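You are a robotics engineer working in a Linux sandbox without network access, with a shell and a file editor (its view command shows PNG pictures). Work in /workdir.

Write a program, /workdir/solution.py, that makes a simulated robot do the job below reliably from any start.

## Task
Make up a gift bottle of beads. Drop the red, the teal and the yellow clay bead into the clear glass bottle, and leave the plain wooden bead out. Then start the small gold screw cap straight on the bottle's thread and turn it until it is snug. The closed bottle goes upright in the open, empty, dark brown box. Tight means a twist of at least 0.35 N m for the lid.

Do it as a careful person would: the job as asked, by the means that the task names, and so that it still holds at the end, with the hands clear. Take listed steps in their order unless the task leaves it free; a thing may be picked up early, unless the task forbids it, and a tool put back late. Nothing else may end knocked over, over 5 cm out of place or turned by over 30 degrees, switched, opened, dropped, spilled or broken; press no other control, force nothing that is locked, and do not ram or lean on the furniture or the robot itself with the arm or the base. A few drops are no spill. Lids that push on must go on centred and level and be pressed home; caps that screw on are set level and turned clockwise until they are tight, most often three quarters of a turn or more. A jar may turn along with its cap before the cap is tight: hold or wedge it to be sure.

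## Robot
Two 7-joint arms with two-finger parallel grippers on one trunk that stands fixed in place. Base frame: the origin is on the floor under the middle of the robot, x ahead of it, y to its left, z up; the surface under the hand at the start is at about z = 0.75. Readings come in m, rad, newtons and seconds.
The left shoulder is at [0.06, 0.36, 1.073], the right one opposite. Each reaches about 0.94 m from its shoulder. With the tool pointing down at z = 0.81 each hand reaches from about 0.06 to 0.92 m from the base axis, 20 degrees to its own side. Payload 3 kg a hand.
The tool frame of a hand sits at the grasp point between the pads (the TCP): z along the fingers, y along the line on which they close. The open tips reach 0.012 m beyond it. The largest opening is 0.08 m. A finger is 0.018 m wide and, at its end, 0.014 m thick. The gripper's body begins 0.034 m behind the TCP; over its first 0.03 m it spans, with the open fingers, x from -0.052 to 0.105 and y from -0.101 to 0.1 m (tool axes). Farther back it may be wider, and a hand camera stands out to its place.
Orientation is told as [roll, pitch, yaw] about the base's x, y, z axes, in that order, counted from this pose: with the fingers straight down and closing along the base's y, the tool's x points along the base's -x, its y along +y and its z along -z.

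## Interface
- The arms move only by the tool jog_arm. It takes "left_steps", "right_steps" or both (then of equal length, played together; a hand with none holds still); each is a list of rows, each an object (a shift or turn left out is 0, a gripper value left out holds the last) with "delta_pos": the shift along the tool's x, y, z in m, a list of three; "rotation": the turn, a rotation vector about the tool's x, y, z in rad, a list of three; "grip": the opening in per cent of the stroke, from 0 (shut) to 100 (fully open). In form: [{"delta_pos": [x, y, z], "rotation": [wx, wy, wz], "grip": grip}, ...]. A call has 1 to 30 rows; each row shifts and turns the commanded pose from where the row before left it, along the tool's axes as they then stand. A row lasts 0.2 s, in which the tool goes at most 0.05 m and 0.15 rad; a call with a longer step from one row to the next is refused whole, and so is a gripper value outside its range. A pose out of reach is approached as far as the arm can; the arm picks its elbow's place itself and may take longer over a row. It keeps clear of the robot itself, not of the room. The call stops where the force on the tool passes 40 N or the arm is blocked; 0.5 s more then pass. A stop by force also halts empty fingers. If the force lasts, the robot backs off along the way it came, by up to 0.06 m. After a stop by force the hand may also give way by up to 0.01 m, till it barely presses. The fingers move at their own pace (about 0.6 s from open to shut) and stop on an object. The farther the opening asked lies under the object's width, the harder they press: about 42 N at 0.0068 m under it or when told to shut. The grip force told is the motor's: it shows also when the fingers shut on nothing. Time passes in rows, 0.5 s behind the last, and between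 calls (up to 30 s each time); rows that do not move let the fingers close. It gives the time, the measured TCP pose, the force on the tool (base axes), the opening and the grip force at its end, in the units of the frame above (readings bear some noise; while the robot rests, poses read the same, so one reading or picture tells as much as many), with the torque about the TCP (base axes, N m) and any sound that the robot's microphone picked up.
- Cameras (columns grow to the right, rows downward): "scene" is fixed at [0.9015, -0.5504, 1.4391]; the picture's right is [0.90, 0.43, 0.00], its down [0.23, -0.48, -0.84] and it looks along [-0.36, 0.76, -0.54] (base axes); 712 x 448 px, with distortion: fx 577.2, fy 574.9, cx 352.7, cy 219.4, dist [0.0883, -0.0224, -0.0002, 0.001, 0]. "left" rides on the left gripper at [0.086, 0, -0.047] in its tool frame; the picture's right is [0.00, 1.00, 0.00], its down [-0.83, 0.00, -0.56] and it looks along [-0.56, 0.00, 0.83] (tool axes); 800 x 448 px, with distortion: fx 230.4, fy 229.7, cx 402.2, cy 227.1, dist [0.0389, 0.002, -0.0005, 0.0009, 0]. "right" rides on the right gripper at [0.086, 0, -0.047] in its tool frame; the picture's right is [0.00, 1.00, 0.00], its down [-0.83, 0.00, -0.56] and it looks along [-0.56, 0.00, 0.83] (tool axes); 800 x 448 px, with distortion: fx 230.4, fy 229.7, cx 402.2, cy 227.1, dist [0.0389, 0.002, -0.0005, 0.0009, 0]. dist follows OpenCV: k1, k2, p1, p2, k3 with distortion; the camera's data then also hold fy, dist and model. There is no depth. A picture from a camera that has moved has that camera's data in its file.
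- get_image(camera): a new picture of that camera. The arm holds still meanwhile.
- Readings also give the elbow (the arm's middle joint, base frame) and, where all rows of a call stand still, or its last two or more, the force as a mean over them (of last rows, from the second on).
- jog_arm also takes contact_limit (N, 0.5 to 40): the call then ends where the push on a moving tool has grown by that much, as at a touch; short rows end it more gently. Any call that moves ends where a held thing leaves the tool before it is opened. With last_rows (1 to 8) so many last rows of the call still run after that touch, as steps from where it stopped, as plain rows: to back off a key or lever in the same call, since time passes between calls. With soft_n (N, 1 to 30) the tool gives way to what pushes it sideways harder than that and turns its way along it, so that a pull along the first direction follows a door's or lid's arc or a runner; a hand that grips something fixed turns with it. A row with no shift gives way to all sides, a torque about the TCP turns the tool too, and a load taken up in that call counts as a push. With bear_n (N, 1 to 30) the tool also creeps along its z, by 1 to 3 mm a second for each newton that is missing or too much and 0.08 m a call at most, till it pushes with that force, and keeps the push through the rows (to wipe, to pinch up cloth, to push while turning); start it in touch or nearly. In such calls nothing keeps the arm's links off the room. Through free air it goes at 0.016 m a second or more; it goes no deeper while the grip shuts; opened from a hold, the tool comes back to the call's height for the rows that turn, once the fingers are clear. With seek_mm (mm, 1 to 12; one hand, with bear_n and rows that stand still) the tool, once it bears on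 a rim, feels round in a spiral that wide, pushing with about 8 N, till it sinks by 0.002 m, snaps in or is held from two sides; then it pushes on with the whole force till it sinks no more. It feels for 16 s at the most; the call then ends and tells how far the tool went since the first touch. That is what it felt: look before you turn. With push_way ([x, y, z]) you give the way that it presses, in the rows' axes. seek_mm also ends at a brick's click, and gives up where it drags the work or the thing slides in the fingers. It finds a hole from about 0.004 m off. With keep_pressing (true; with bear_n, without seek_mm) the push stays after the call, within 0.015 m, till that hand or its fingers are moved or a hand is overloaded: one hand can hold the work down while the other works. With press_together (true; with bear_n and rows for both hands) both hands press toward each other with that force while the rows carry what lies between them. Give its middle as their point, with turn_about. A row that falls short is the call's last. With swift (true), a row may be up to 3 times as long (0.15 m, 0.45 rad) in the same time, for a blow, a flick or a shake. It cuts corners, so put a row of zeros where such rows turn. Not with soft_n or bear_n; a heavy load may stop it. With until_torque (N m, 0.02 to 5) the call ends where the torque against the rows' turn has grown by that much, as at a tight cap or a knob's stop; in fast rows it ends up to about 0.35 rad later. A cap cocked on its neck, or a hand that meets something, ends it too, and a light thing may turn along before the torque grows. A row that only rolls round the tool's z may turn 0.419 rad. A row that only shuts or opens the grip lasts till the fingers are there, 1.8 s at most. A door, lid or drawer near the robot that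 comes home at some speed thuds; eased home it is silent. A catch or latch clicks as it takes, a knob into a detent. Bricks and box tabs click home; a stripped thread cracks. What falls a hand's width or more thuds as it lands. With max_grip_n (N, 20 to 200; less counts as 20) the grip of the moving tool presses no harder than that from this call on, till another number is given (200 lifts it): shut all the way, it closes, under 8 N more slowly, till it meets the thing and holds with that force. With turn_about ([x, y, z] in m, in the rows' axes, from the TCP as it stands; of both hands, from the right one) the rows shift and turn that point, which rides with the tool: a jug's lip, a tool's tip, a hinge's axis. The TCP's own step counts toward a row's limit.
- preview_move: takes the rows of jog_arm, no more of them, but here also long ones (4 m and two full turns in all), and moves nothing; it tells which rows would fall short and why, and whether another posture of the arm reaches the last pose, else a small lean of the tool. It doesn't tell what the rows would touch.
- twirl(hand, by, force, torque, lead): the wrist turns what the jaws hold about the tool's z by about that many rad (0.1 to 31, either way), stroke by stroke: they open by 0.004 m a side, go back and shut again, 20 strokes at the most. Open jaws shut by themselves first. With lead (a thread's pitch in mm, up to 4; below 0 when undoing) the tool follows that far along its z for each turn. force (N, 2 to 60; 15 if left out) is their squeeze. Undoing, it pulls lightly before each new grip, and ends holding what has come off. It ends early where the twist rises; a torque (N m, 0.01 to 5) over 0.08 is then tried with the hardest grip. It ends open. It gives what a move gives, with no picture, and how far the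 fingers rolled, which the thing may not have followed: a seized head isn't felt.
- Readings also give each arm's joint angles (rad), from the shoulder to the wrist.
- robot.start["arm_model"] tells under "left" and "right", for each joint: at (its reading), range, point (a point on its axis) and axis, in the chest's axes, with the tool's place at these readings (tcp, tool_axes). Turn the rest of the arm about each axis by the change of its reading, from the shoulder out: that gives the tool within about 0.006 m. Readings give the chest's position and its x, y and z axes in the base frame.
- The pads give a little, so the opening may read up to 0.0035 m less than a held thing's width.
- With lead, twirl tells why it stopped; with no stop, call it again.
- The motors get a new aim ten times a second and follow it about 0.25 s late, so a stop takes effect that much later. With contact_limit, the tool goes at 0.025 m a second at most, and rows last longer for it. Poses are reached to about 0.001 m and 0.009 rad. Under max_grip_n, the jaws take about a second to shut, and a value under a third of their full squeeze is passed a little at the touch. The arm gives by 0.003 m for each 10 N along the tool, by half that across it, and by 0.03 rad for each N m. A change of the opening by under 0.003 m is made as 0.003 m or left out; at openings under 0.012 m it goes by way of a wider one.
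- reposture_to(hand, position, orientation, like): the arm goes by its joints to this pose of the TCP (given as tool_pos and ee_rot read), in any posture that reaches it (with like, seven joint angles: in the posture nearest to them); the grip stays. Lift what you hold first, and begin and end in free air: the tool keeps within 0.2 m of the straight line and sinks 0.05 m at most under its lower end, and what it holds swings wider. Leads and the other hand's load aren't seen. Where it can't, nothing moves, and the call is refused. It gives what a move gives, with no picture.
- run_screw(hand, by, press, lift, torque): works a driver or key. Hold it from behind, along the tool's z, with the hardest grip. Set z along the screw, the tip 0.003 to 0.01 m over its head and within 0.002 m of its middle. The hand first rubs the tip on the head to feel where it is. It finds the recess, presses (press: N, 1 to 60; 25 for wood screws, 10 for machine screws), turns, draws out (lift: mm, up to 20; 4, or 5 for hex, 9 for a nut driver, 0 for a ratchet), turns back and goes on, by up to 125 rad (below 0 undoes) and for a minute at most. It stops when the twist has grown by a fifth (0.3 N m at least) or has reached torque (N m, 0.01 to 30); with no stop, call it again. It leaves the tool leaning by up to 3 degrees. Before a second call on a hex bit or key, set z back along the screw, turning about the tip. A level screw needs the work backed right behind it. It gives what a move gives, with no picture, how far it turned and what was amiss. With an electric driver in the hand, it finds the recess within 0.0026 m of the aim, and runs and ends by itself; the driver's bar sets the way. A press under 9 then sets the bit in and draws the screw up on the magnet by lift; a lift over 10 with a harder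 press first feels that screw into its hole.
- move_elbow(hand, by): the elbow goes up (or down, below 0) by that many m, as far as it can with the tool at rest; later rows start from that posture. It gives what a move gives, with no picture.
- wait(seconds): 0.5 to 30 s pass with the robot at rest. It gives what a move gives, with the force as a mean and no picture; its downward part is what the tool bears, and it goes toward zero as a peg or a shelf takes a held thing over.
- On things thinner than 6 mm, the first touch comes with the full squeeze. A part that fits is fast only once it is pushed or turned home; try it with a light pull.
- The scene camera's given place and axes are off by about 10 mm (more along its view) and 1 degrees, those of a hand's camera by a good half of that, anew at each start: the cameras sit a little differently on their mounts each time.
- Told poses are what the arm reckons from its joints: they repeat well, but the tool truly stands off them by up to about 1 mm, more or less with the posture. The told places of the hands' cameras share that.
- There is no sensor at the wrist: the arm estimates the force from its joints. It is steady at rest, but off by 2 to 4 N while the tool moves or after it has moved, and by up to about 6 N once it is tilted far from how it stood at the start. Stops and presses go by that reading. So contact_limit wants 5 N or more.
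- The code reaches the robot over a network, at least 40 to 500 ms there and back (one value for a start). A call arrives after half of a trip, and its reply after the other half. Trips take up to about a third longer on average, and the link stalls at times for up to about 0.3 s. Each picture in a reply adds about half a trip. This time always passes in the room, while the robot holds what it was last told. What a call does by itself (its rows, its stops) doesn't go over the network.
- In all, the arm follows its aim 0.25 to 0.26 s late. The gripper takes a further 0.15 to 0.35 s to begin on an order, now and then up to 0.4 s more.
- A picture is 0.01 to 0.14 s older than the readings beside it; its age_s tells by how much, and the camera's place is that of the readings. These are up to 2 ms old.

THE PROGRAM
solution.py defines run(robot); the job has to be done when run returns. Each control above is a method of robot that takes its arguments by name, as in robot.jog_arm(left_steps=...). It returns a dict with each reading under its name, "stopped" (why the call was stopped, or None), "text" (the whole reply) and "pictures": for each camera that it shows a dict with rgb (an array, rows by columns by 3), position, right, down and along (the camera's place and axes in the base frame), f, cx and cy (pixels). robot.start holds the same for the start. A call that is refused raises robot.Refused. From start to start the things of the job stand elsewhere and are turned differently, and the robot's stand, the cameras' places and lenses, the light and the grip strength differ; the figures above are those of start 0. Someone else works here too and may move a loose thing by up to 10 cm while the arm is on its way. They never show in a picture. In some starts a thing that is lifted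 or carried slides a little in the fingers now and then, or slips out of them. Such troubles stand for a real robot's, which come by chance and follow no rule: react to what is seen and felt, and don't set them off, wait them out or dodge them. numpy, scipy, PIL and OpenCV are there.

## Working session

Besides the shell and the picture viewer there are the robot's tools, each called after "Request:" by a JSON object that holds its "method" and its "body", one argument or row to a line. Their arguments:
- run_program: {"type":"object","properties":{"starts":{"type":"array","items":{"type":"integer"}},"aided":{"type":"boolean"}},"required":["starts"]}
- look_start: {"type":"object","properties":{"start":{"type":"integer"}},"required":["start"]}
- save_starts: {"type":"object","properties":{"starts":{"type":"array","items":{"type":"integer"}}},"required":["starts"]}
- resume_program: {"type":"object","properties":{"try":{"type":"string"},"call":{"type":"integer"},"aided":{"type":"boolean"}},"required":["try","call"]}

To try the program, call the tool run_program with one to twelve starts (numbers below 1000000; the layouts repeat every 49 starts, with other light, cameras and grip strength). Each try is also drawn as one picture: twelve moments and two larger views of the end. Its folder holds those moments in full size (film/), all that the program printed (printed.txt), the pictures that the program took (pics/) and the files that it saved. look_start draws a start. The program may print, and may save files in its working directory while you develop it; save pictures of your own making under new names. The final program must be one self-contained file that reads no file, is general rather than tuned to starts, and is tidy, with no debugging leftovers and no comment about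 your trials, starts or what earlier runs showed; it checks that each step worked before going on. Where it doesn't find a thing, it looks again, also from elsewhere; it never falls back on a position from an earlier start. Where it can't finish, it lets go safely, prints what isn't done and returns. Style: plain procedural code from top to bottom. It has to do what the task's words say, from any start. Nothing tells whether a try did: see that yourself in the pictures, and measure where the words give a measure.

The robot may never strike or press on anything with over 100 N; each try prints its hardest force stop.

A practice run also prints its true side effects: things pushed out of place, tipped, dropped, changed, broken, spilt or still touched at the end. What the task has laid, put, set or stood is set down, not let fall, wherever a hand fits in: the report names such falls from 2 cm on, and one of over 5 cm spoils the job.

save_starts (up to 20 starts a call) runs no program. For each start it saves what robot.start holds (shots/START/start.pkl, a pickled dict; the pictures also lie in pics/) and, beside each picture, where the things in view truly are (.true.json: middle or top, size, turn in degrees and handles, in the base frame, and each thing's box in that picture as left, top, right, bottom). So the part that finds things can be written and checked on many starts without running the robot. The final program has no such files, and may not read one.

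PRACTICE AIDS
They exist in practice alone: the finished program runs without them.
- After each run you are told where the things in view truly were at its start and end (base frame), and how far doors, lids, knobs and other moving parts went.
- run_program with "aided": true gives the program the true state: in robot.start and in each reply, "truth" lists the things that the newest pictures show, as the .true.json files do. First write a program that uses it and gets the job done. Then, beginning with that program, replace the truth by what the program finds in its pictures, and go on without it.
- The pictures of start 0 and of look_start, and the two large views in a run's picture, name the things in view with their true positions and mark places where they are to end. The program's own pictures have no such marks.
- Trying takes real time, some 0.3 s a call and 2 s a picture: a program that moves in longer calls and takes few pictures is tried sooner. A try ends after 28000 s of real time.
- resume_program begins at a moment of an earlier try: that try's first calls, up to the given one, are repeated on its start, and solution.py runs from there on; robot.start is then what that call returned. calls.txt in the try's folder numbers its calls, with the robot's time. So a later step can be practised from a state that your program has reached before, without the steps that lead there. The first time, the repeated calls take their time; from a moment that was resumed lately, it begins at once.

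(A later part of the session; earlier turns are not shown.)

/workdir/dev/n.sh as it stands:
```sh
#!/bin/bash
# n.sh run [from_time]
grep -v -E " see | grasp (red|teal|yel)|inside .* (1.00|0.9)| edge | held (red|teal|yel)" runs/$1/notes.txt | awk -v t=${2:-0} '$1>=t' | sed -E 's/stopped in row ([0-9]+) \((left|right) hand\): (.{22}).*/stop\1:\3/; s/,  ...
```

Request:
{"method": "run_program", "body": {
  "starts": [4,6,7,8,9,10,11,12],
  "aided": true
}}

```text
start 4: the program ran to its end; ended at 479 s after 262 calls; force stops 0; side effects: none; picture: runs/030_start4/film.png
truly, at the start (base frame, m): clay bead middle [0.617, 0.144, 0.758], turned 79.0 degrees; gift bottle middle [0.77, -0.153, 0.814], turned -154.0 degrees; clay bead middle [0.822, -0.328, 0.758], turned 127.0 degrees; clay bead middle [0.725, -0.288, 0.758], turned 80.0 degrees; kraft gift box inside top [0.649, 0.369, 0.752], turned 155.0 degrees; wood bead middle [0.64, -0.33, 0.758], turned 0.0 degrees
truly, at the end (base frame, m): clay bead middle [0.66, 0.353, 0.764], turned 111.0 degrees; gift bottle middle [0.65, 0.369, 0.816], turned -157.0 degrees; clay bead middle [0.665, 0.378, 0.764], turned 63.0 degrees; clay bead middle [0.644, 0.367, 0.766], turned -51.0 degrees; kraft gift box inside top [0.649, 0.369, 0.752], turned 155.0 degrees; lid middle [0.65, 0.369, 0.875], turned 84.0 degrees; kraft gift box middle [0.649, 0.369, 0.765], turned 155.0 degrees; wood bead middle [0.64, -0.33, 0.758], turned 0.0 degrees
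truly, parts that move: roller embosser plate slides from 0 (shut) to 250 (open) mm: 0 at the start, 0 to 0 on the way, 0 at the end; roller embosser folder turns from 0 (shut) to 110 (open) degrees: -0 at the start, -0 to -0 on the way, -0 at the end
done

start 6: the program ran to its end; ended at 319 s after 198 calls; force stops 0; side effects: none; picture: runs/030_start6/film.png
truly, at the start (base frame, m): clay bead middle [0.768, -0.217, 0.758], turned -122.0 degrees; gift bottle middle [0.724, -0.303, 0.814], turned -79.0 degrees; clay bead middle [0.598, -0.103, 0.758], turned -10.0 degrees; clay bead middle [0.581, -0.335, 0.758], turned -74.0 degrees; kraft gift box inside top [0.777, 0.347, 0.752], turned 78.0 degrees; lid middle [0.72, 0.0, 0.758], turned 0.0 degrees; wood bead middle [0.64, -0.38, 0.758], turned 0.0 degrees; kraft gift box middle [0.777, 0.347, 0.765], turned 78.0 degrees
truly, at the end (base frame, m): clay bead middle [0.765, 0.355, 0.764], turned -38.0 degrees; gift bottle middle [0.778, 0.346, 0.816], turned -80.0 degrees; clay bead middle [0.795, 0.349, 0.764], turned 31.0 degrees; clay bead middle [0.786, 0.33, 0.764], turned -71.0 degrees; kraft gift box inside top [0.777, 0.347, 0.752], turned 78.0 degrees; wood bead middle [0.64, -0.38, 0.758], turned 0.0 degrees; lid middle [0.779, 0.346, 0.875], turned -68.0 degrees
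truly, parts that move: resin lamp start button slides from 0 (shut) to 2 (open) mm: -0 at the start, -0 to -0 on the way, -0 at the end
done

start 7: the program ran to its end; ended at 381 s after 222 calls; force stops 0; side effects: none; picture: runs/030_start7/film.png
truly, at the start (base frame, m): clay bead middle [0.548, 0.049, 0.758], turned 50.0 degrees; gift bottle middle [0.695, -0.152, 0.814], turned -13.0 degrees; clay bead middle [0.689, -0.252, 0.758], turned 34.0 degrees; clay bead middle [0.703, -0.372, 0.758], turned -94.0 degrees; kraft gift box inside top [0.552, 0.354, 0.752], turned 107.0 degrees; wood bead middle [0.59, -0.33, 0.758], turned 0.0 degrees; lid middle [0.67, 0.05, 0.758], turned 0.0 degrees; kraft gift box middle [0.552, 0.354, 0.765], turned 107.0 degrees; wooden plaque middle [0.815, 0.165, 0.756], turned -90.0 degrees
truly, at the end (base frame, m): clay bead middle [0.556, 0.339, 0.764], turned 55.0 degrees; gift bottle middle [0.552, 0.354, 0.816], turned -15.0 degrees; clay bead middle [0.559, 0.364, 0.766], turned -121.0 degrees; clay bead middle [0.537, 0.355, 0.764], turned -62.0 degrees; kraft gift box inside top [0.552, 0.354, 0.752], turned 107.0 degrees; lid middle [0.552, 0.354, 0.875], turned 88.0 degrees; kraft gift box middle [0.552, 0.354, 0.765], turned 107.0 degrees; wood bead middle [0.59, -0.33, 0.758], turned 0.0 degrees
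truly, parts that move: glue gun trigger slides from 0 (shut) to 14 (open) mm: -0 at the start, -0 to -0 on the way, -0 at the end; roller embosser folder turns from 0 (shut) to 110 (open) degrees: -0 at the start, -0 to -0 on the way, -0 at the end; roller embosser plate slides from 0 (shut) to 250 (open) mm: 0 at the start, 0 to 0 on the way, 0 at the end
done

start 8: the program ran to its end; ended at 319 s after 210 calls; force stops 0; side effects: none; picture: runs/030_start8/film.png
truly, at the start (base frame, m): clay bead middle [0.633, 0.149, 0.758], turned 132.0 degrees; gift bottle middle [0.574, -0.143, 0.814], turned -133.0 degrees; clay bead middle [0.708, -0.295, 0.758], turned -95.0 degrees; clay bead middle [0.57, -0.217, 0.758], turned -83.0 degrees; kraft gift box inside top [0.8, 0.063, 0.752], turned -84.0 degrees; wood bead middle [0.59, -0.28, 0.758], turned 0.0 degrees; lid middle [0.67, 0.1, 0.758], turned 0.0 degrees
truly, at the end (base frame, m): clay bead middle [0.817, 0.065, 0.764], turned 149.0 degrees; gift bottle middle [0.802, 0.061, 0.816], turned -133.0 degrees; clay bead middle [0.805, 0.045, 0.766], turned 172.0 degrees; clay bead middle [0.789, 0.058, 0.766], turned -118.0 degrees; kraft gift box inside top [0.8, 0.063, 0.752], turned -84.0 degrees; wood bead middle [0.59, -0.28, 0.758], turned 0.0 degrees
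truly, parts that move: roller embosser plate slides from 0 (shut) to 250 (open) mm: 0 at the start, 0 to 0 on the way, 0 at the end; roller embosser folder turns from 0 (shut) to 110 (open) degrees: -0 at the start, -0 to -0 on the way, -0 at the end; glue gun base power switch turns from -7 (shut) to 7 (open) degrees: -7 at the start, -7 to -7 on the way, -7 at the end
done

start 9: the program ran to its end; ended at 965 s after 632 calls; force stops 1, the hardest at 47 N; side effects: none; picture: runs/030_start9/film.png
truly, at the start (base frame, m): clay bead middle [0.541, -0.032, 0.758], turned 75.0 degrees; gift bottle middle [0.744, 0.022, 0.814], turned 77.0 degrees; clay bead middle [0.749, -0.045, 0.758], turned -98.0 degrees; clay bead middle [0.718, -0.405, 0.758], turned 120.0 degrees; kraft gift box inside top [0.585, 0.28, 0.752], turned -87.0 degrees; kraft gift box middle [0.585, 0.28, 0.765], turned -87.0 degrees; wood bead middle [0.59, -0.33, 0.758], turned 0.0 degrees; lid middle [0.67, 0.05, 0.758], turned 0.0 degrees
truly, at the end (base frame, m): clay bead middle [0.578, 0.29, 0.764], turned 102.0 degrees; gift bottle middle [0.588, 0.281, 0.816], turned 83.0 degrees; clay bead middle [0.596, 0.265, 0.766], turned -174.0 degrees; clay bead middle [0.604, 0.285, 0.766], turned -22.0 degrees; kraft gift box inside top [0.585, 0.28, 0.752], turned -87.0 degrees; lid middle [0.588, 0.281, 0.875], turned 5.0 degrees; wood bead middle [0.59, -0.33, 0.758], turned 0.0 degrees; kraft gift box middle [0.585, 0.28, 0.765], turned -87.0 degrees
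truly, parts that move: glue gun trigger slides from 0 (shut) to 14 (open) mm: -0 at the start, -0 to -0 on the way, -0 at the end; glue gun base power switch turns from -7 (shut) to 7 (open) degrees: -7 at the start, -7 to -7 on the way, -7 at the end; roller embosser folder turns from 0 (shut) to 110 (open) degrees: -0 at the start, -0 to -0 on the way, -0 at the end; roller embosser plate slides from 0 (shut) to 250 (open) mm: 0 at the start, 0 to 0 on the way, 0 at the end; roller embosser roller bearing slides from 0 (shut) to 5 (open) mm: -0 at the start, -0 to -0 on the way, -0 at the end; roller embosser roller turns from 0 (shut) to 360 (open) degrees: -0 at the start, -0 to -0 on the way, -0 at the end
done

start 10: the program ran to its end; ended at 438 s after 272 calls; force stops 0; side effects: none; picture: runs/030_start10/film.png
truly, at the start (base frame, m): clay bead middle [0.636, -0.136, 0.758], turned -31.0 degrees; gift bottle middle [0.555, 0.047, 0.814], turned -47.0 degrees; clay bead middle [0.806, -0.162, 0.758], turned 0.0 degrees; clay bead middle [0.561, -0.373, 0.758], turned 24.0 degrees; kraft gift box inside top [0.681, 0.447, 0.752], turned 30.0 degrees; lid middle [0.67, 0.1, 0.758], turned 0.0 degrees; wood bead middle [0.59, -0.28, 0.758], turned 0.0 degrees; wooden plaque middle [0.815, 0.215, 0.756], turned -90.0 degrees; separated paint bottle middle [0.895, 0.25, 0.8], turned -90.0 degrees; kraft gift box middle [0.681, 0.447, 0.765], turned 30.0 degrees; separated paint bottle middle [0.94, 0.3, 0.8], turned -90.0 degrees
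truly, at the end (base frame, m): clay bead middle [0.672, 0.447, 0.764], turned -66.0 degrees; gift bottle middle [0.681, 0.445, 0.816], turned -43.0 degrees; clay bead middle [0.687, 0.462, 0.766], turned 168.0 degrees; clay bead middle [0.698, 0.441, 0.766], turned 112.0 degrees; kraft gift box inside top [0.681, 0.447, 0.752], turned 30.0 degrees; lid middle [0.681, 0.445, 0.875], turned 157.0 degrees; wood bead middle [0.59, -0.28, 0.758], turned 0.0 degrees; kraft gift box middle [0.681, 0.447, 0.765], turned 30.0 degrees
truly, parts that move: glue gun trigger slides from 0 (shut) to 14 (open) mm: -0 at the start, -0 to -0 on the way, -0 at the end; roller embosser folder turns from 0 (shut) to 110 (open) degrees: -0 at the start, -0 to -0 on the way, -0 at the end; roller embosser plate slides from 0 (shut) to 250 (open) mm: 0 at the start, 0 to 0 on the way, 0 at the end; resin lamp start button slides from 0 (shut) to 2 (open) mm: -0 at the start, -0 to -0 on the way, -0 at the end
done

start 11: the program ran to its end; ended at 328 s after 203 calls; force stops 0; side effects: none; picture: runs/030_start11/film.png
truly, at the start (base frame, m): clay bead middle [0.564, 0.231, 0.758], turned 27.0 degrees; gift bottle middle [0.593, -0.064, 0.814], turned -13.0 degrees; clay bead middle [0.537, -0.15, 0.758], turned 72.0 degrees; clay bead middle [0.609, -0.388, 0.758], turned -119.0 degrees; kraft gift box inside top [0.784, 0.344, 0.752], turned -44.0 degrees; wood bead middle [0.59, -0.28, 0.758], turned 0.0 degrees; kraft gift box middle [0.784, 0.344, 0.765], turned -44.0 degrees
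truly, at the end (base frame, m): clay bead middle [0.799, 0.337, 0.766], turned 72.0 degrees; gift bottle middle [0.784, 0.345, 0.816], turned -15.0 degrees; clay bead middle [0.771, 0.333, 0.766], turned -32.0 degrees; clay bead middle [0.778, 0.358, 0.764], turned -14.0 degrees; kraft gift box inside top [0.784, 0.344, 0.752], turned -44.0 degrees; wood bead middle [0.59, -0.28, 0.758], turned 0.0 degrees; lid middle [0.784, 0.345, 0.875], turned 131.0 degrees
truly, parts that move: roller embosser folder turns from 0 (shut) to 110 (open) degrees: -0 at the start, -0 to -0 on the way, -0 at the end; roller embosser plate slides from 0 (shut) to 250 (open) mm: 0 at the start, 0 to 0 on the way, 0 at the end; resin lamp start button slides from 0 (shut) to 2 (open) mm: -0 at the start, -0 to -0 on the way, -0 at the end; paint shaker power switch turns from -7 (shut) to 7 (open) degrees: -7 at the start, -7 to -7 on the way, -7 at the end; resin lamp tray slides from 0 (shut) to 115 (open) mm: 0 at the start, 0 to 0 on the way, 0 at the end
done

start 12: the program ran to its end; ended at 360 s after 189 calls; force stops 0; side effects: none; picture: runs/030_start12/film.png
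truly, at the start (base frame, m): clay bead middle [0.722, -0.104, 0.758], turned -142.0 degrees; gift bottle middle [0.603, -0.137, 0.814], turned -105.0 degrees; clay bead middle [0.713, -0.406, 0.758], turned 40.0 degrees; clay bead middle [0.691, -0.527, 0.758], turned 138.0 degrees; kraft gift box inside top [0.677, 0.274, 0.752], turned 128.0 degrees; wood bead middle [0.59, -0.38, 0.758], turned 0.0 degrees
truly, at the end (base frame, m): clay bead middle [0.687, 0.272, 0.764], turned 47.0 degrees; gift bottle middle [0.677, 0.276, 0.816], turned -105.0 degrees; clay bead middle [0.664, 0.276, 0.764], turned 57.0 degrees; clay bead middle [0.681, 0.29, 0.766], turned -174.0 degrees; kraft gift box inside top [0.677, 0.274, 0.752], turned 128.0 degrees; lid middle [0.677, 0.276, 0.875], turned -146.0 degrees; wood bead middle [0.59, -0.38, 0.758], turned 0.0 degrees; kraft gift box middle [0.677, 0.274, 0.765], turned 128.0 degrees
truly, parts that move: paint shaker power switch turns from -7 (shut) to 7 (open) degrees: -7 at the start, -7 to -7 on the way, -7 at the end; roller embosser folder turns from 0 (shut) to 110 (open) degrees: -0 at the start, -0 to -0 on the way, -0 at the end; roller embosser plate slides from 0 (shut) to 250 (open) mm: 0 at the start, 0 to 0 on the way, 0 at the end; roller embosser roller bearing slides from 0 (shut) to 5 (open) mm: -0 at the start, -0 to -0 on the way, -0 at the end; roller embosser roller turns from 0 (shut) to 360 (open) degrees: -0 at the start, -0 to -0 on the way, -0 at the end; resin lamp start button slides from 0 (shut) to 2 (open) mm: -0 at the start, -0 to -0 on the way, -0 at the end
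done
```

```bash
cd /workdir; cat > dev/s.sh <<'E'
#!/bin/bash
for r in "$@"; do echo "== $r"; grep -E "STOP|SHORT|FAILED|LOST|MISS|found|seek|tighten|stood|handed|d [1-9][0-9]+\.|box down 0\.|box down -|inside .* 0\.[0-6]" $r/notes.txt | sed -E 's/stopped in row ([0-9]+) \((left|right) hand\): (.{22}).*/stop\1:\3/; s/, / /g; s/tighten \[.* ([0-9.]+ [0-9.]+)\]/tighten ..\1/' | cut -c1-130; done
E
chmod +x dev/s.sh; dev/s.sh runs/030_start{4,6,7,8,10,11,12}; dev/n.sh 030_start9 | grep -v " turn "
```

```text
== runs/030_start4
  76 #40 see bottle [0.7946 -0.108 0.0] s 0.54 d 50.9 err [-1.4 0.0]
 324 #175 seek [0.6523 -0.0995 0.8842 0.944 0.005] [1.4 -1.5 -9.4] stop3:it sank and bears agai
 353 #194 tighten ..0.06 0.04 shed -0.05 0.8819
 411 #223 tighten ..0.57 0.58 shed 0.61 0.8809
== runs/030_start6
 273 #167 tighten ..0.49 0.6 shed 0.64 0.8816
== runs/030_start7
  87 #55 see bottle [0.6493 -0.1223 0.0] s 0.47 d 12.3 err [0.3 -0.3]
 179 #111 GRASP FAILED yellow bead [0.7044 -0.3713 0.7648 -0.017 0.0] None
 186 #117 see yellow bead [0.7042 -0.2716 0.0] s 0.96 d 99.9 err [0.2 0.4]
 292 #174 seek [0.6514 -0.1193 0.8835 0.916 -0.005] [2.3 2.3 -9.3] stop3:it sank and bears agai
 327 #190 tighten ..0.55 0.58 shed 0.47 0.8817
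== runs/030_start8
 269 #175 tighten ..0.55 0.59 shed 0.56 0.8819
== runs/030_start10
 113 #68 GRASP FAILED red bead [0.6363 -0.1352 0.7649 1.55 0.004] None
 118 #72 see red bead [0.5614 -0.0935 0.0] s 0.93 d 85.7 err [0.4 0.5]
 182 #115 GRASP FAILED teal bead [0.8073 -0.1614 0.7684 -0.426 -0.002] None
 325 #201 seek [0.6847 -0.0567 0.887 1.012 0.002] [0.4 1.5 -9.1] stop3:it sank and bears agai
 356 #218 tighten ..0.01 0.02 shed 0.05 0.8818
 381 #236 tighten ..0.54 0.61 shed 0.46 0.8816
== runs/030_start11
 278 #171 tighten ..0.52 0.63 shed 0.56 0.8814
== runs/030_start12
 288 #146 tighten ..0.56 0.64 shed 0.53 0.8817
 317 #164 see closed bottle [0.6099 -0.1441 0.0] s 0.81 d 10.0 err [1.9 -0.1]
  41 #36 survey {'bott': 7 'cap': 9 'box': 5 'red ': 6 'teal': 9 'yell': 5} [-5.4 3.5 6.7 -1.8 4.1 7.6 -2.8 -1.7 6.2 4.4 2.4 3.8] rms 0.38
  70 #44 shift bottle to [0.578 -0.16] lift 0.008
  77 #49 grasp bottle left [0.783 0.0699 0.872 -0.3837 0.0] gap 0.0341 F 28.3
  85 #54 set down [0.5779 -0.1606 0.872 -0.3837 0.0] [0.5783 -0.1609 0.8756 -0.377 -0.001] stop2:the force on the tool 
 206 #137 grasp cap left [0.67 0.0488 0.7655 -0.4708 0.0] gap 0.0385 F 27.8
 222 #142 grasp cap left [0.6706 0.0487 0.7655 1.1 0.0] gap 0.039 F 27.9
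 226 #144 STOP left stop8:the held thing left th
 226 #144 LOST cap [0.5708 0.0379 0.93 -0.0 0.0]
 250 #163 MISS cap 0.32
 253 #167 MISS cap 0.31
 255 #169 MISS cap 0.29
 258 #173 MISS cap 0.27
 295 #207 found upturned cap [0.586 0.0939 0.0] 7 err [-1.0 -1.1]
 321 #215 grasp upturned cap left [0.586 0.0939 0.7655 -0.4683 0.0] gap 0.039 F 28.2
 342 #227 facing [0.6482 -0.0002 1.0202] [0.648 -0.075 1.0192] [0.183 0.515 0.115 1.871 1.745 1.333 0.733] [-0.04 0.485 0.213 1.934 1.614 1.398 -0.853]
 346 #229 handed [0.6481 -0.0004 1.0205] [0.6481 -0.0152 1.019] 0.0387 [2.0 -1.4 6.6] None
 371 #238 set down [0.668 -0.025 0.7655 0.7981 0.0] [0.6683 -0.0249 0.7654 0.796 0.0] stop28:the force on the tool 
 420 #281 found cap [0.6671 -0.0246 0.0] 8 err [-0.9 -0.6]
 445 #294 grasp cap left [0.6681 -0.0251 0.7655 -0.5647 0.0] gap 0.039 F 28.0
 461 #299 grasp cap left [0.6676 -0.0257 0.7655 1.0061 0.0] gap 0.0385 F 27.5
 464 #302 STOP left stop1:the held thing left th
 464 #302 LOST cap [0.6681 -0.026 0.9296 1.009 -0.0]
 490 #321 MISS cap 0.34
 491 #323 MISS cap 0.32
 492 #325 MISS cap 0.38
 532 #360 found upturned cap [0.6508 -0.0524 0.0] 7 err [-1.2 -1.4]
 562 #369 grasp upturned cap left [0.6508 -0.0524 0.7655 -1.5911 0.0] gap 0.0387 F 27.6
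 569 #373 SHORT left [0.648 0.2 1.02 1.5708 -1.5708] [0.6462 0.0487 0.9657 -0.3343 -0.618] [0.49 1.136 -0.099 0.511 0.161 2.11 0.127]
 571 #376 SHORT left [0.648 0.0 1.02 1.5708 -1.5708] [0.6442 0.0494 0.9659 -0.312 -0.628] [0.476 1.126 -0.068 0.531 0.152 2.11 0.152]
 583 #384 facing [0.6446 0.049 0.9658] [0.6476 -0.0757 1.0196] [0.475 1.145 -0.066 0.494 0.152 2.126 0.155] [-0.569 0.653 0.838 1.941 1.367 1.126 -0.836]
 585 #385 handed [0.6468 0.0526 0.9659] [0.6482 -0.0609 1.0189] 0.0598 [0.1 -2.3 6.7] stop4:the force on the tool 
 588 #387 STOP right stop6:the force on the tool 
 604 #393 set down [0.668 -0.025 0.7655 -0.5645 0.0] [0.6681 -0.0252 0.7639 -0.566 0.002] None
 653 #435 found upturned cap [0.6666 -0.0255 0.0] 6 err [-0.4 -1.5]
 674 #441 grasp upturned cap right [0.6666 -0.0255 0.7655 0.8967 0.0] gap 0.039 F 27.9
 694 #452 facing [0.6489 0.075 1.0195] [0.6483 0.0002 1.0206] [0.281 0.482 -0.154 1.932 1.724 1.529 -0.84] [-0.527 0.801 1.0 1.871 1.332 0.904 0.744]
 699 #454 handed [0.6487 0.0153 1.02] [0.6482 0.0002 1.0204] 0.0385 [1.2 -0.1 1.6] None
 705 #457 STOP left stop6:the held thing left th
 715 #461 LOST cap [0.6672 -0.0247 0.9304 -0.567 -0.007]
 765 #507 found cap [0.6419 0.1313 0.0] 8 err [-0.1 -0.7]
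 796 #523 grasp cap left [0.6424 0.1305 0.7655 -0.3745 0.0] gap 0.0385 F 27.8
 813 #530 grasp cap left [0.643 0.1306 0.7655 1.1963 0.0] gap 0.0387 F 27.9
 835 #544 hold [0.5759 -0.163 0.8035 -1.9743 -1.5408] [0.5753 -0.1634 0.8033 -1.972 -1.5451] 0.0634 28.0
 840 #550 held cap ([1.5 -0.3 7.7] 0)
 846 #554 touch [0.5772 -0.1615 0.8932 0.81 0.002] stop8:the force on the tool 
 851 #555 seek [0.5771 -0.1593 0.8838 0.81 0.005] [-0.1 2.2 -9.4] stop3:it sank and bears agai
 879 #571 tighten [0.06 0.07 0.06 0.08 0.05 0.07 0.08 0.05] shed 0.01 0.8822
 915 #598 tighten [0.3 0.34 0.39 0.43 0.46 0.52 0.55 0.62] shed 0.67 0.8812
 948 #620 grasp closed bottle left [0.5752 -0.1619 0.874 -1.528 0.0] gap 0.0395 F 28.0
 955 #624 held closed bottle ([2.2 0.5 59.8] 1)
 955 #624 box under [2.0 -0.5] 0.2829
 958 #625 box down 0 [0.0009 0.0002 0.0022 -0.0061 -0.002] stop7:the force on the tool 
 960 #629 box under [-2.5 -1.5] 0.3026
```

```bash
cd /workdir && wc -l dev/src.py && sed -n 1,420p dev/src.py
```

```text
1187 dev/src.py
"""Drop three clay beads into a glass bottle, screw its cap on and stand it in the gift box.

A pose is (x, y, z, yaw, lean): with a lean of 0 the fingers point straight down, and a lean tips
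them toward the heading given by yaw, about the line on which they close.
"""
import warnings
import pickle  #D

import cv2
import numpy as np
from scipy.optimize import least_squares
from scipy.spatial.transform import Rotation

TABLE = 0.75
HOVER = 0.93                  # at this height of the TCP a hand passes over the bottle
SIDE = {"left": 1, "right": -1}
DOWN = np.diag([-1.0, 1.0, -1.0])
ZONE = (np.array([0.5, -0.66]), np.array([0.9, 0.6]))      # where things are looked for
CELL = 0.002
SURVEY = [(0.56, 0.32, 1.06, 0), (0.60, 0.22, 0.98, 0.9), (0.62, 0.10, 0.98, -0.9),
          (0.60, 0.0, 1.06, 0), (0.70, 0.14, 1.06, 0)]     # left hand; mirrored for the right

# Colours are log(R/G) and log(B/G) less those of the table, each with its tolerance.
BEADS = {"red bead": (0.69, 0.55, 0.25, 0.2), "teal bead": (-0.83, 0.58, 0.3, 0.2),
         "yellow bead": (-0.2, -0.24, 0.1, 0.22)}
GOLD = (-0.05, 0.0, 0.16, 0.3)
DARK_GOLD = (0.05, -0.05, 0.25, 0.35)
BROWN = (0.1, 0.25, 0.2, 0.2)
GLASS = (-0.12, 0.4, 0.3, 0.3)
# The least match that counts as a sighting.
SURE = {"bottle": 0.34, "closed bottle": 0.5, "fallen bottle": 0.85, "cap": 0.48,
        "upturned cap": 0.78, "box": 0.3, **dict.fromkeys(BEADS, 0.7)}
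UPSET = {"bottle": "fallen bottle", "closed bottle": "fallen bottle", "cap": "upturned cap"}

# Half length, half width, corner radius and height of each thing.
SHAPE = {"bottle": (0, 0, 0.033, 0.128), "closed bottle": (0, 0, 0.033, 0.132),
         "fallen bottle": (0.035, 0, 0.033, 0.066), "cap": (0, 0, 0.02, 0.016),
         "upturned cap": (0, 0, 0.02, 0.016), "box": (0.05, 0.0375, 0, 0.03),
         **dict.fromkeys(BEADS, (0, 0, 0.0105, 0.016))}
# Height of the TCP over the table, opening on the way in, width held and squeeze.
GRASP = {"bottle": (0.122, 0.066, 0.035, 200), "closed bottle": (0.124, 0.066, 0.0385, 200),
         "fallen bottle": (0.036, 0.08, 0.065, 200), "cap": (0.0155, 0.06, 0.0385, 200),
         "upturned cap": (0.0155, 0.06, 0.0385, 200),
         **dict.fromkeys(BEADS, (0.0145, 0.036, 0.018, 20))}
RING = 0.1108                 # height of the gold ring round the bottle's neck
RIM = TABLE + 0.128
TWIST = 0.58                  # aimed at, in N m, to be well over the 0.35 asked for

state = {}                    # the newest readings
last_yaw = {"left": 0.0, "right": 0.0}
mount = {"left": np.zeros(6), "right": np.zeros(6)}        # how each camera sits off its place
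place = {}                    # name: (x, y, yaw) of the things that stand on the table
held = {}                     # hand: (name, the pose at which it was gripped)
table = {}                    # its front edge, and the distance of each cell from other things
LOG = []  #D
def note(*a):  #D
    print("%4.0f #%d" % (state["time_s"], state["call"]), *[np.round(x, 4).tolist() if isinstance(x, (np.ndarray, float, list)) else str(x)[:110] for x in a], file=open("notes.txt", "a"))  #D
RESUME = None  #D
class Recorder:  #D
    def __init__(self, robot):  #D
        self.robot, self.Refused = robot, robot.Refused  #D
        self.old = pickle.load(open("/workdir/runs/%s/replies.pkl" % RESUME[0], "rb"))[:RESUME[1] + 1] if RESUME else []  #D
        self.start = self.old[0][1] if RESUME else robot.start  #D
        self.replies = [("start", self.start)]  #D
    def __getattr__(self, name):  #D
        def call(**k):  #D
            if len(self.replies) < len(self.old):  #D
                kind, reply = self.old[len(self.replies)]  #D
                assert kind == name, (len(self.replies), kind, name)  #D
            else: reply = getattr(self.robot, name)(**k)  #D
            self.replies.append((name, reply))  #D
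            state["call"] = len(self.replies) - 1  #D
            return reply  #D
        return call  #D
def true_of(name):  #D
    ts = state.get("truth") or []  #D
    key = {"bottle": "gift bottle", "cap": "lid", "box": "kraft gift box"}.get(name.split()[-1], "clay bead")  #D
    ts = [t for t in ts if t["name"] == key]  #D
    if not ts or name not in place: return ""  #D
    t = min(ts, key=lambda t: np.linalg.norm(t["centre"][:2] - place[name][:2]))  #D
    return "err " + str(((place[name][:2] - t["centre"][:2]) * 1e3).round(1).tolist())  #D


# ---------------------------------------------------------------- moving

def heading(angle):
    return np.array([np.cos(angle), np.sin(angle)])


def wrap(angle):
    return (angle + np.pi) % (2 * np.pi) - np.pi


def tool_axes(yaw, lean):
    return Rotation.from_euler("yz", [-lean, yaw]).as_matrix() @ DOWN


def measured_axes(hand):
    return Rotation.from_euler("xyz", state[hand + "_ee_rot"]).as_matrix() @ DOWN


def pose(hand):
    """The measured pose, with the yaw counted on through whole turns."""
    axes = measured_axes(hand)
    yaw = last_yaw[hand] + wrap(np.arctan2(-axes[0, 1], axes[1, 1]) - last_yaw[hand])
    return np.r_[state[hand + "_tool_pos"], yaw, np.arctan2(axes[:2, 2] @ heading(yaw), -axes[2, 2])]


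def at_height(goal, z):
    return np.r_[goal[:2], z, goal[3:]]


def jog(robot, hand, rows, **options):
    """Plays the rows; tells whether they ran to their end."""
    state.update(robot.jog_arm(**{hand + "_steps": rows}, **options))
    if state["stopped"] and not options: note("STOP", hand, state["stopped"])  #D
    if hand in held and not holds(hand, held[hand][0]):
        name = held.pop(hand)[0]
        note("LOST", name, pose(hand))  #D
        place[name] = np.r_[pose(hand)[:2], 0]
    return not state["stopped"]


def move(robot, hand, goal, pace=0.04, **options):
    """Goes straight to the goal, by at most pace in a row; tells whether nothing stopped it."""
    start, axes = pose(hand), measured_axes(hand)
    way = goal - start
    roll = Rotation.from_matrix(axes @ tool_axes(*start[3:]).T).as_rotvec()
    turn = np.hypot(*way[3:]) + np.linalg.norm(roll)
    count = int(np.ceil(max(np.linalg.norm(way[:3]) / pace, turn / 0.14, 1)))
    for first in range(0, count, 30):
        shares = np.arange(first + 1, min(first + 30, count) + 1) / count
        rows = []
        for share in shares:
            after = (Rotation.from_rotvec(roll * (1 - share)).as_matrix()
                     @ tool_axes(*(start + way * share)[3:]))
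            rows.append({"delta_pos": (axes.T @ way[:3] / count).tolist(),
                         "rotation": Rotation.from_matrix(axes.T @ after).as_rotvec().tolist()})
            axes = after
        last_yaw[hand] = start[3] + way[3] * shares.mean()
        if not jog(robot, hand, rows, **options):
            return False
    return True


def reach(robot, hand, goal, pace=0.04):
    """Moves through free air and takes up what is left of the way; tells whether it got there."""
    for _ in range(3):
        if np.all(np.abs(goal - pose(hand)) < [0.0005, 0.0005, 0.0008, 0.01, 0.01]):
            break
        if not move(robot, hand, goal, pace):
            return False
    ok = np.all(np.abs(goal - pose(hand)) < [0.003, 0.003, 0.003, 0.04, 0.04])
    if not ok: note("SHORT", hand, goal, pose(hand), state[hand + "_joint angles"])  #D
    return ok


def travel(robot, hand, goal, pace=0.04):
    """Rises clear of the things on the table, then goes to the goal."""
    here = pose(hand)
    if here[2] < HOVER - 0.005 and not move(robot, hand, at_height(here, HOVER), pace):
        return False
    return reach(robot, hand, goal, pace)


def feel(robot, hand, goal, limit=8):
    """Moves slowly and stops at a touch; tells how far short of the goal the hand is."""
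    move(robot, hand, goal, pace=0.006, contact_limit=limit)
    return np.linalg.norm(goal[:3] - pose(hand)[:3])


def park(robot, hand):
    goal = np.array([0.45, 0.4 * SIDE[hand], 1.1, 0, 0])
    if hand not in held and np.linalg.norm(goal - pose(hand)) > 0.05:
        travel(robot, hand, goal)


def other(hand):
    return "right" if hand == "left" else "left"


def open_to(robot, hand, gap):
    held.pop(hand, None)
    if abs(state[hand + "_finger_gap"] - gap) > 0.002:
        jog(robot, hand, [{"grip": gap / 0.0008}, {}])


def shut(robot, hand, squeeze=200):
    jog(robot, hand, [{"grip": 0}, {}, {}], max_grip_n=squeeze)


def holds(hand, name):
    return abs(state[hand + "_finger_gap"] - GRASP[name][2]) < 0.0055


# ---------------------------------------------------------------- seeing

def set_mount(view, offset):
    view["eye"] = view["told eye"] + view["told axes"] @ offset[:3]
    view["axes"] = view["told axes"] @ Rotation.from_rotvec(offset[3:]).as_matrix()


def project(view, points):
    lens = view["lens"]
    seen = (points - view["eye"]) @ view["axes"]
    depth = np.maximum(seen[..., 2], 1e-3)
    x, y = np.clip(seen[..., 0] / depth, -4, 4), np.clip(seen[..., 1] / depth, -4, 4)
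    k1, k2, p1, p2, k3 = lens["dist"]
    r2 = np.minimum(x * x + y * y, 5.0)
    gain = 1 + r2 * (k1 + r2 * (k2 + r2 * k3))
    column = (x * gain + 2 * p1 * x * y + p2 * (r2 + 2 * x * x)) * lens["f"] + lens["cx"]
    row = (y * gain + p1 * (r2 + 2 * y * y) + 2 * p2 * x * y) * lens["fy"] + lens["cy"]
    return np.stack([column, row], -1).astype(np.float32)


def sample(view, points):
    """Brightness and colour at a grid of points; NaN where they aren't seen."""
    return cv2.remap(view["tone"], project(view, points), None, cv2.INTER_LINEAR,
                     borderValue=(np.nan,) * 3)


def blank(view, points):
    """Blanks out the part of the picture that a convex body with these corners covers."""
    mask = np.zeros(view["tone"].shape[:2], np.uint8)
    cv2.fillConvexPoly(mask, cv2.convexHull(project(view, points).astype(np.int32)), 1)
    view["tone"][mask > 0] = np.nan


def blank_bottle(view, xy, foot):
    blank(view, np.vstack([np.r_[xy, foot + z] + radius * spokes(16)
                           for z, radius in ((0, 0.036), (0.092, 0.036), (0.134, 0.023))]))


def plane(low, high, step, z):
    x, y = np.meshgrid(np.arange(low[0], high[0], step), np.arange(low[1], high[1], step),
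                       indexing="ij")
    return np.dstack([x, y, np.full_like(x, z)])


def patch(centre, size, step, z):
    return plane(centre[:2] - size, centre[:2] + size + step / 2, step, z)


def spokes(count):
    return np.c_[heading(np.arange(count) * 2 * np.pi / count).T, np.zeros(count)]


def steepness(view, points):
    ray = view["eye"] - points
    return ray[..., 2] / np.linalg.norm(ray, axis=-1)


def take_view(robot, hand):
    """A picture from that hand, without the hand itself, in tones relative to the table's."""
    reply = robot.get_image(camera=hand)  #D
    state["truth"] = reply.get("truth")  #D
    picture = reply["pictures"][hand]  #D
    #F picture = robot.get_image(camera=hand)["pictures"][hand]
    red, green, blue = cv2.split(np.log(picture["rgb"].astype(np.float32) + 8))
    view = {"hand": hand, "lens": picture, "tone": np.dstack([green, red - green, blue - green]),
            "told eye": np.array(picture["position"]),
            "told axes": np.array([picture["right"], picture["down"], picture["along"]]).T}
    set_mount(view, np.zeros(6))
    finger = np.array([(x, y + state[hand + "_finger_gap"] / 2, z) for x in (-0.013, 0.013)
                       for y, z in ((-0.006, 0.018), (0.022, 0.018), (-0.004, -0.034), (0.04, -0.02))])
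    body = np.array([(0.03, y, z) for y in (-0.1, 0, 0.1) for z in (-0.027, -0.06)])
    for part in (finger, finger * [1, -1, 1], body):
        blank(view, pose(hand)[:3] + part @ measured_axes(hand).T)
    set_mount(view, mount[hand])
    grid = plane((0.56, -0.6), (max(0.77, view["eye"][0] + 0.12), 0.6), 0.004, TABLE)
    view["tone"] -= np.nanmedian(sample(view, grid)[steepness(view, grid) > 0.45], 0)
    if hand in held and state["truth"]: note("held", held[hand][0], min([(np.linalg.norm(t["centre"] - pose(hand)[:3]), ((t["centre"] - pose(hand)[:3]) @ measured_axes(hand) * 1e3).round(1).tolist(), t["tilt"]) for t in state["truth"] if t["name"] in ("lid", "clay bead", "gift bottle") and t["name"][-3:] == {"cap": "lid"}.get(held[hand][0][-3:], held[hand][0][-3:])] or [(0, "unseen")])[1:])  #D
    LOG.append(dict({k: x for k, x in view.items() if k != "tone"}, truth=state["truth"], pose=pose(hand), gap=state[hand + "_finger_gap"], place=dict(place), held=dict(held), mount=mount[hand], t=state["time_s"]))  #D
    return view


def likeness(tone, colour):
    off = ((tone[..., 1] - colour[0]) / colour[2]) ** 2 + ((tone[..., 2] - colour[1]) / colour[3]) ** 2
    return np.nan_to_num(np.exp(-off ** 2))


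def ring_mean(image, inner, outer, step):
    """The mean over a ring round each cell."""
    size = int(outer / step) + 1
    radius = np.hypot(*np.mgrid[-size:size + 1, -size:size + 1]) * step
    kernel = ((radius >= inner) & (radius <= outer)).astype(np.float32)
    return cv2.filter2D(image, -1, kernel / kernel.sum(), borderType=cv2.BORDER_REPLICATE)


def peak(view, grid, score):
    score = np.where(steepness(view, grid) > 0.5, score, 0)
    index = np.unravel_index(score.argmax(), score.shape)
    return grid[index], float(score[index])


def contrast(view, points, way):
    return np.nan_to_num(sample(view, points + way) - sample(view, points - way))


def find_bead(view, low, high, colour):
    """A round spot of the bead's colour, with none of that colour round it."""
    grid = plane(low - 0.022, high + 0.022, 0.001, TABLE + 0.008)
    tone = sample(view, grid)
    like = likeness(tone, colour)
    score = (ring_mean(like, 0, 0.008, 0.001)
             - 2 * ring_mean(like + np.isnan(tone[..., 0]), 0.017, 0.022, 0.001))
    point, score = peak(view, grid[22:-22, 22:-22], score[22:-22, 22:-22])
    weight = like * (np.linalg.norm(grid - point, axis=2) < 0.022) + 1e-12
    return np.r_[np.average(grid.reshape(-1, 3), 0, weight.ravel()), 0], score


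def ring_match(view, grid, count):
    score = 0
    for way in spokes(count):
        inner, ring, outer = [sample(view, grid + radius * way) @ np.float32([[1, 0], [0, 0], [1, 1]])
                              for radius in (0.0145, 0.0185, 0.0225)]
        match = np.tanh((np.minimum(inner, outer) - ring) / [0.12, 0.06]).mean(-1)
        score = score + np.nan_to_num(np.maximum(match, -0.15))
    return score / count


def find_bottle(view, low, high):
    """The gold ring at the neck: a thin circle with less blue than the glass beside it."""
    grid = plane(low, high, 0.002, TABLE + RING)
    grid = patch(peak(view, grid, ring_match(view, grid, 20))[0], 0.003, 0.0002, TABLE + RING)
    point, score = peak(view, grid, cv2.GaussianBlur(ring_match(view, grid, 60), (0, 0), 2))
    return np.r_[point, 0], score


def hollow_match(view, grid, count):
    return np.mean([np.tanh(contrast(view, grid + 0.017 * way, 0.0017 * way)[..., 0] / 0.2)
                    for way in spokes(count)], 0)


def find_upturned_cap(view, low, high):
    """A bright rim round a dark gold hollow."""
    grid = plane(low, high, 0.0015, TABLE + 0.0155)
    gold = ring_mean(likeness(sample(view, grid), DARK_GOLD), 0, 0.021, 0.0015)
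    point, _ = peak(view, grid, gold * hollow_match(view, grid, 16))
    grid = patch(point, 0.002, 0.00025, point[2])
    point, score = peak(view, grid, hollow_match(view, grid, 48))
    return np.r_[point, 0], score


def cap_match(view, grid, count, width):
    score = 0
    for way in spokes(count):
        step = contrast(view, grid + 0.0195 * way, width * way)
        score = (score + 0.6 * np.tanh(step[..., 1] / 0.04)
                 + 0.4 * np.tanh(np.hypot(step[..., 0], step[..., 2]) / 0.15))
    return score / count


def find_disc(view, grid, support):
    """An even gold disc, less red than its own wall and the table."""
    tone = sample(view, grid)
    gold = ring_mean(likeness(tone, GOLD), 0, 0.015, 0.002)
    tone = np.nan_to_num(tone)
    uneven = (ring_mean(tone ** 2, 0, 0.015, 0.002) - ring_mean(tone, 0, 0.015, 0.002) ** 2).sum(2)
    match = support * gold * np.exp(-uneven / 0.12 ** 2) * cap_match(view, grid, 20, 0.003)
    point, score = peak(view, grid, match)
    grid = patch(point, 0.004, 0.00025, point[2])
    point, _ = peak(view, grid, cv2.GaussianBlur(cap_match(view, grid, 48, 0.0018), (0, 0), 2))
    return np.r_[point, 0], score


def find_cap(view, low, high):
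    found, score = find_disc(view, plane(low, high, 0.002, TABLE + 0.0138), 1)
    hollow = hollow_match(view, patch(found, 0.002, 0.0005, TABLE + 0.0155), 24).max()
    find_cap.h = hollow  #D
    return found, score * (hollow < SURE["upturned cap"])


def find_closed_bottle(view, low, high):
    """The cap's disc, with glass below it."""
    grid = plane(low, high, 0.002, TABLE + 0.13)
    glass = ring_mean(likeness(sample(view, grid - [0, 0, 0.07]), GLASS), 0, 0.03, 0.002)
    find_closed_bottle.g = glass  #D
    return find_disc(view, grid, np.minimum(glass / 0.4, 1))


def box_match(view, grid, yaw, width):
    """The rim is darker within than without; the outline is bluer within than the table."""
    score = 0
    for wall in range(4):
        way = np.r_[heading(yaw + wall * np.pi / 2), 0]
        out, half = SHAPE["box"][wall % 2], SHAPE["box"][1 - wall % 2]
        facing = (view["eye"] - grid.mean((0, 1))) @ way > out
        for along in np.linspace(-0.85, 0.85, 6) * half:
            points = grid + out * way + along * np.cross([0, 0, 1], way)
            rim = contrast(view, points - facing * 0.002 * way, width * way)[..., 0]
            outline = contrast(view, points - [0, 0, facing * 0.029], width * way)[..., 2]
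            score = score + np.tanh(rim / 0.6) - np.tanh(outline / 0.3)
    return score / 48


def fit_outline(view, match, point, yaw, stages):
    for size, step, turn, count, width in stages:
        grid = patch(point, size, step, point[2])
        fits = [(*peak(view, grid, match(view, grid, angle, width)), angle)
                for angle in yaw + np.linspace(-turn, turn, count)]
        point, score, yaw = max(fits, key=lambda fit: fit[1])
    return np.r_[point, yaw], score


def find_box(view, low, high):
    grid = plane(low, high, 0.003, TABLE + 0.029)
    tone = sample(view, grid)
    dark = likeness(tone, BROWN) * (tone[..., 0] < -0.25)
    point, share = peak(view, grid, ring_mean(dark, 0, 0.036, 0.003))
    found, score = fit_outline(view, box_match, point, 0, [
        (0.027, 0.003, np.pi / 2, 19, 0.005), (0.005, 0.0005, 0.12, 9, 0.003),
        (0.0015, 0.00025, 0.03, 7, 0.0025)])
    return found, share * score


def glass_match(view, grid, yaw, width):
    """The outline of a bottle that lies with its foot toward yaw is bluer within than without."""
    foot, side = np.r_[heading(yaw), 0], np.r_[heading(yaw + np.pi / 2), 0]
    ray = view["eye"] - grid.mean((0, 1))
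```

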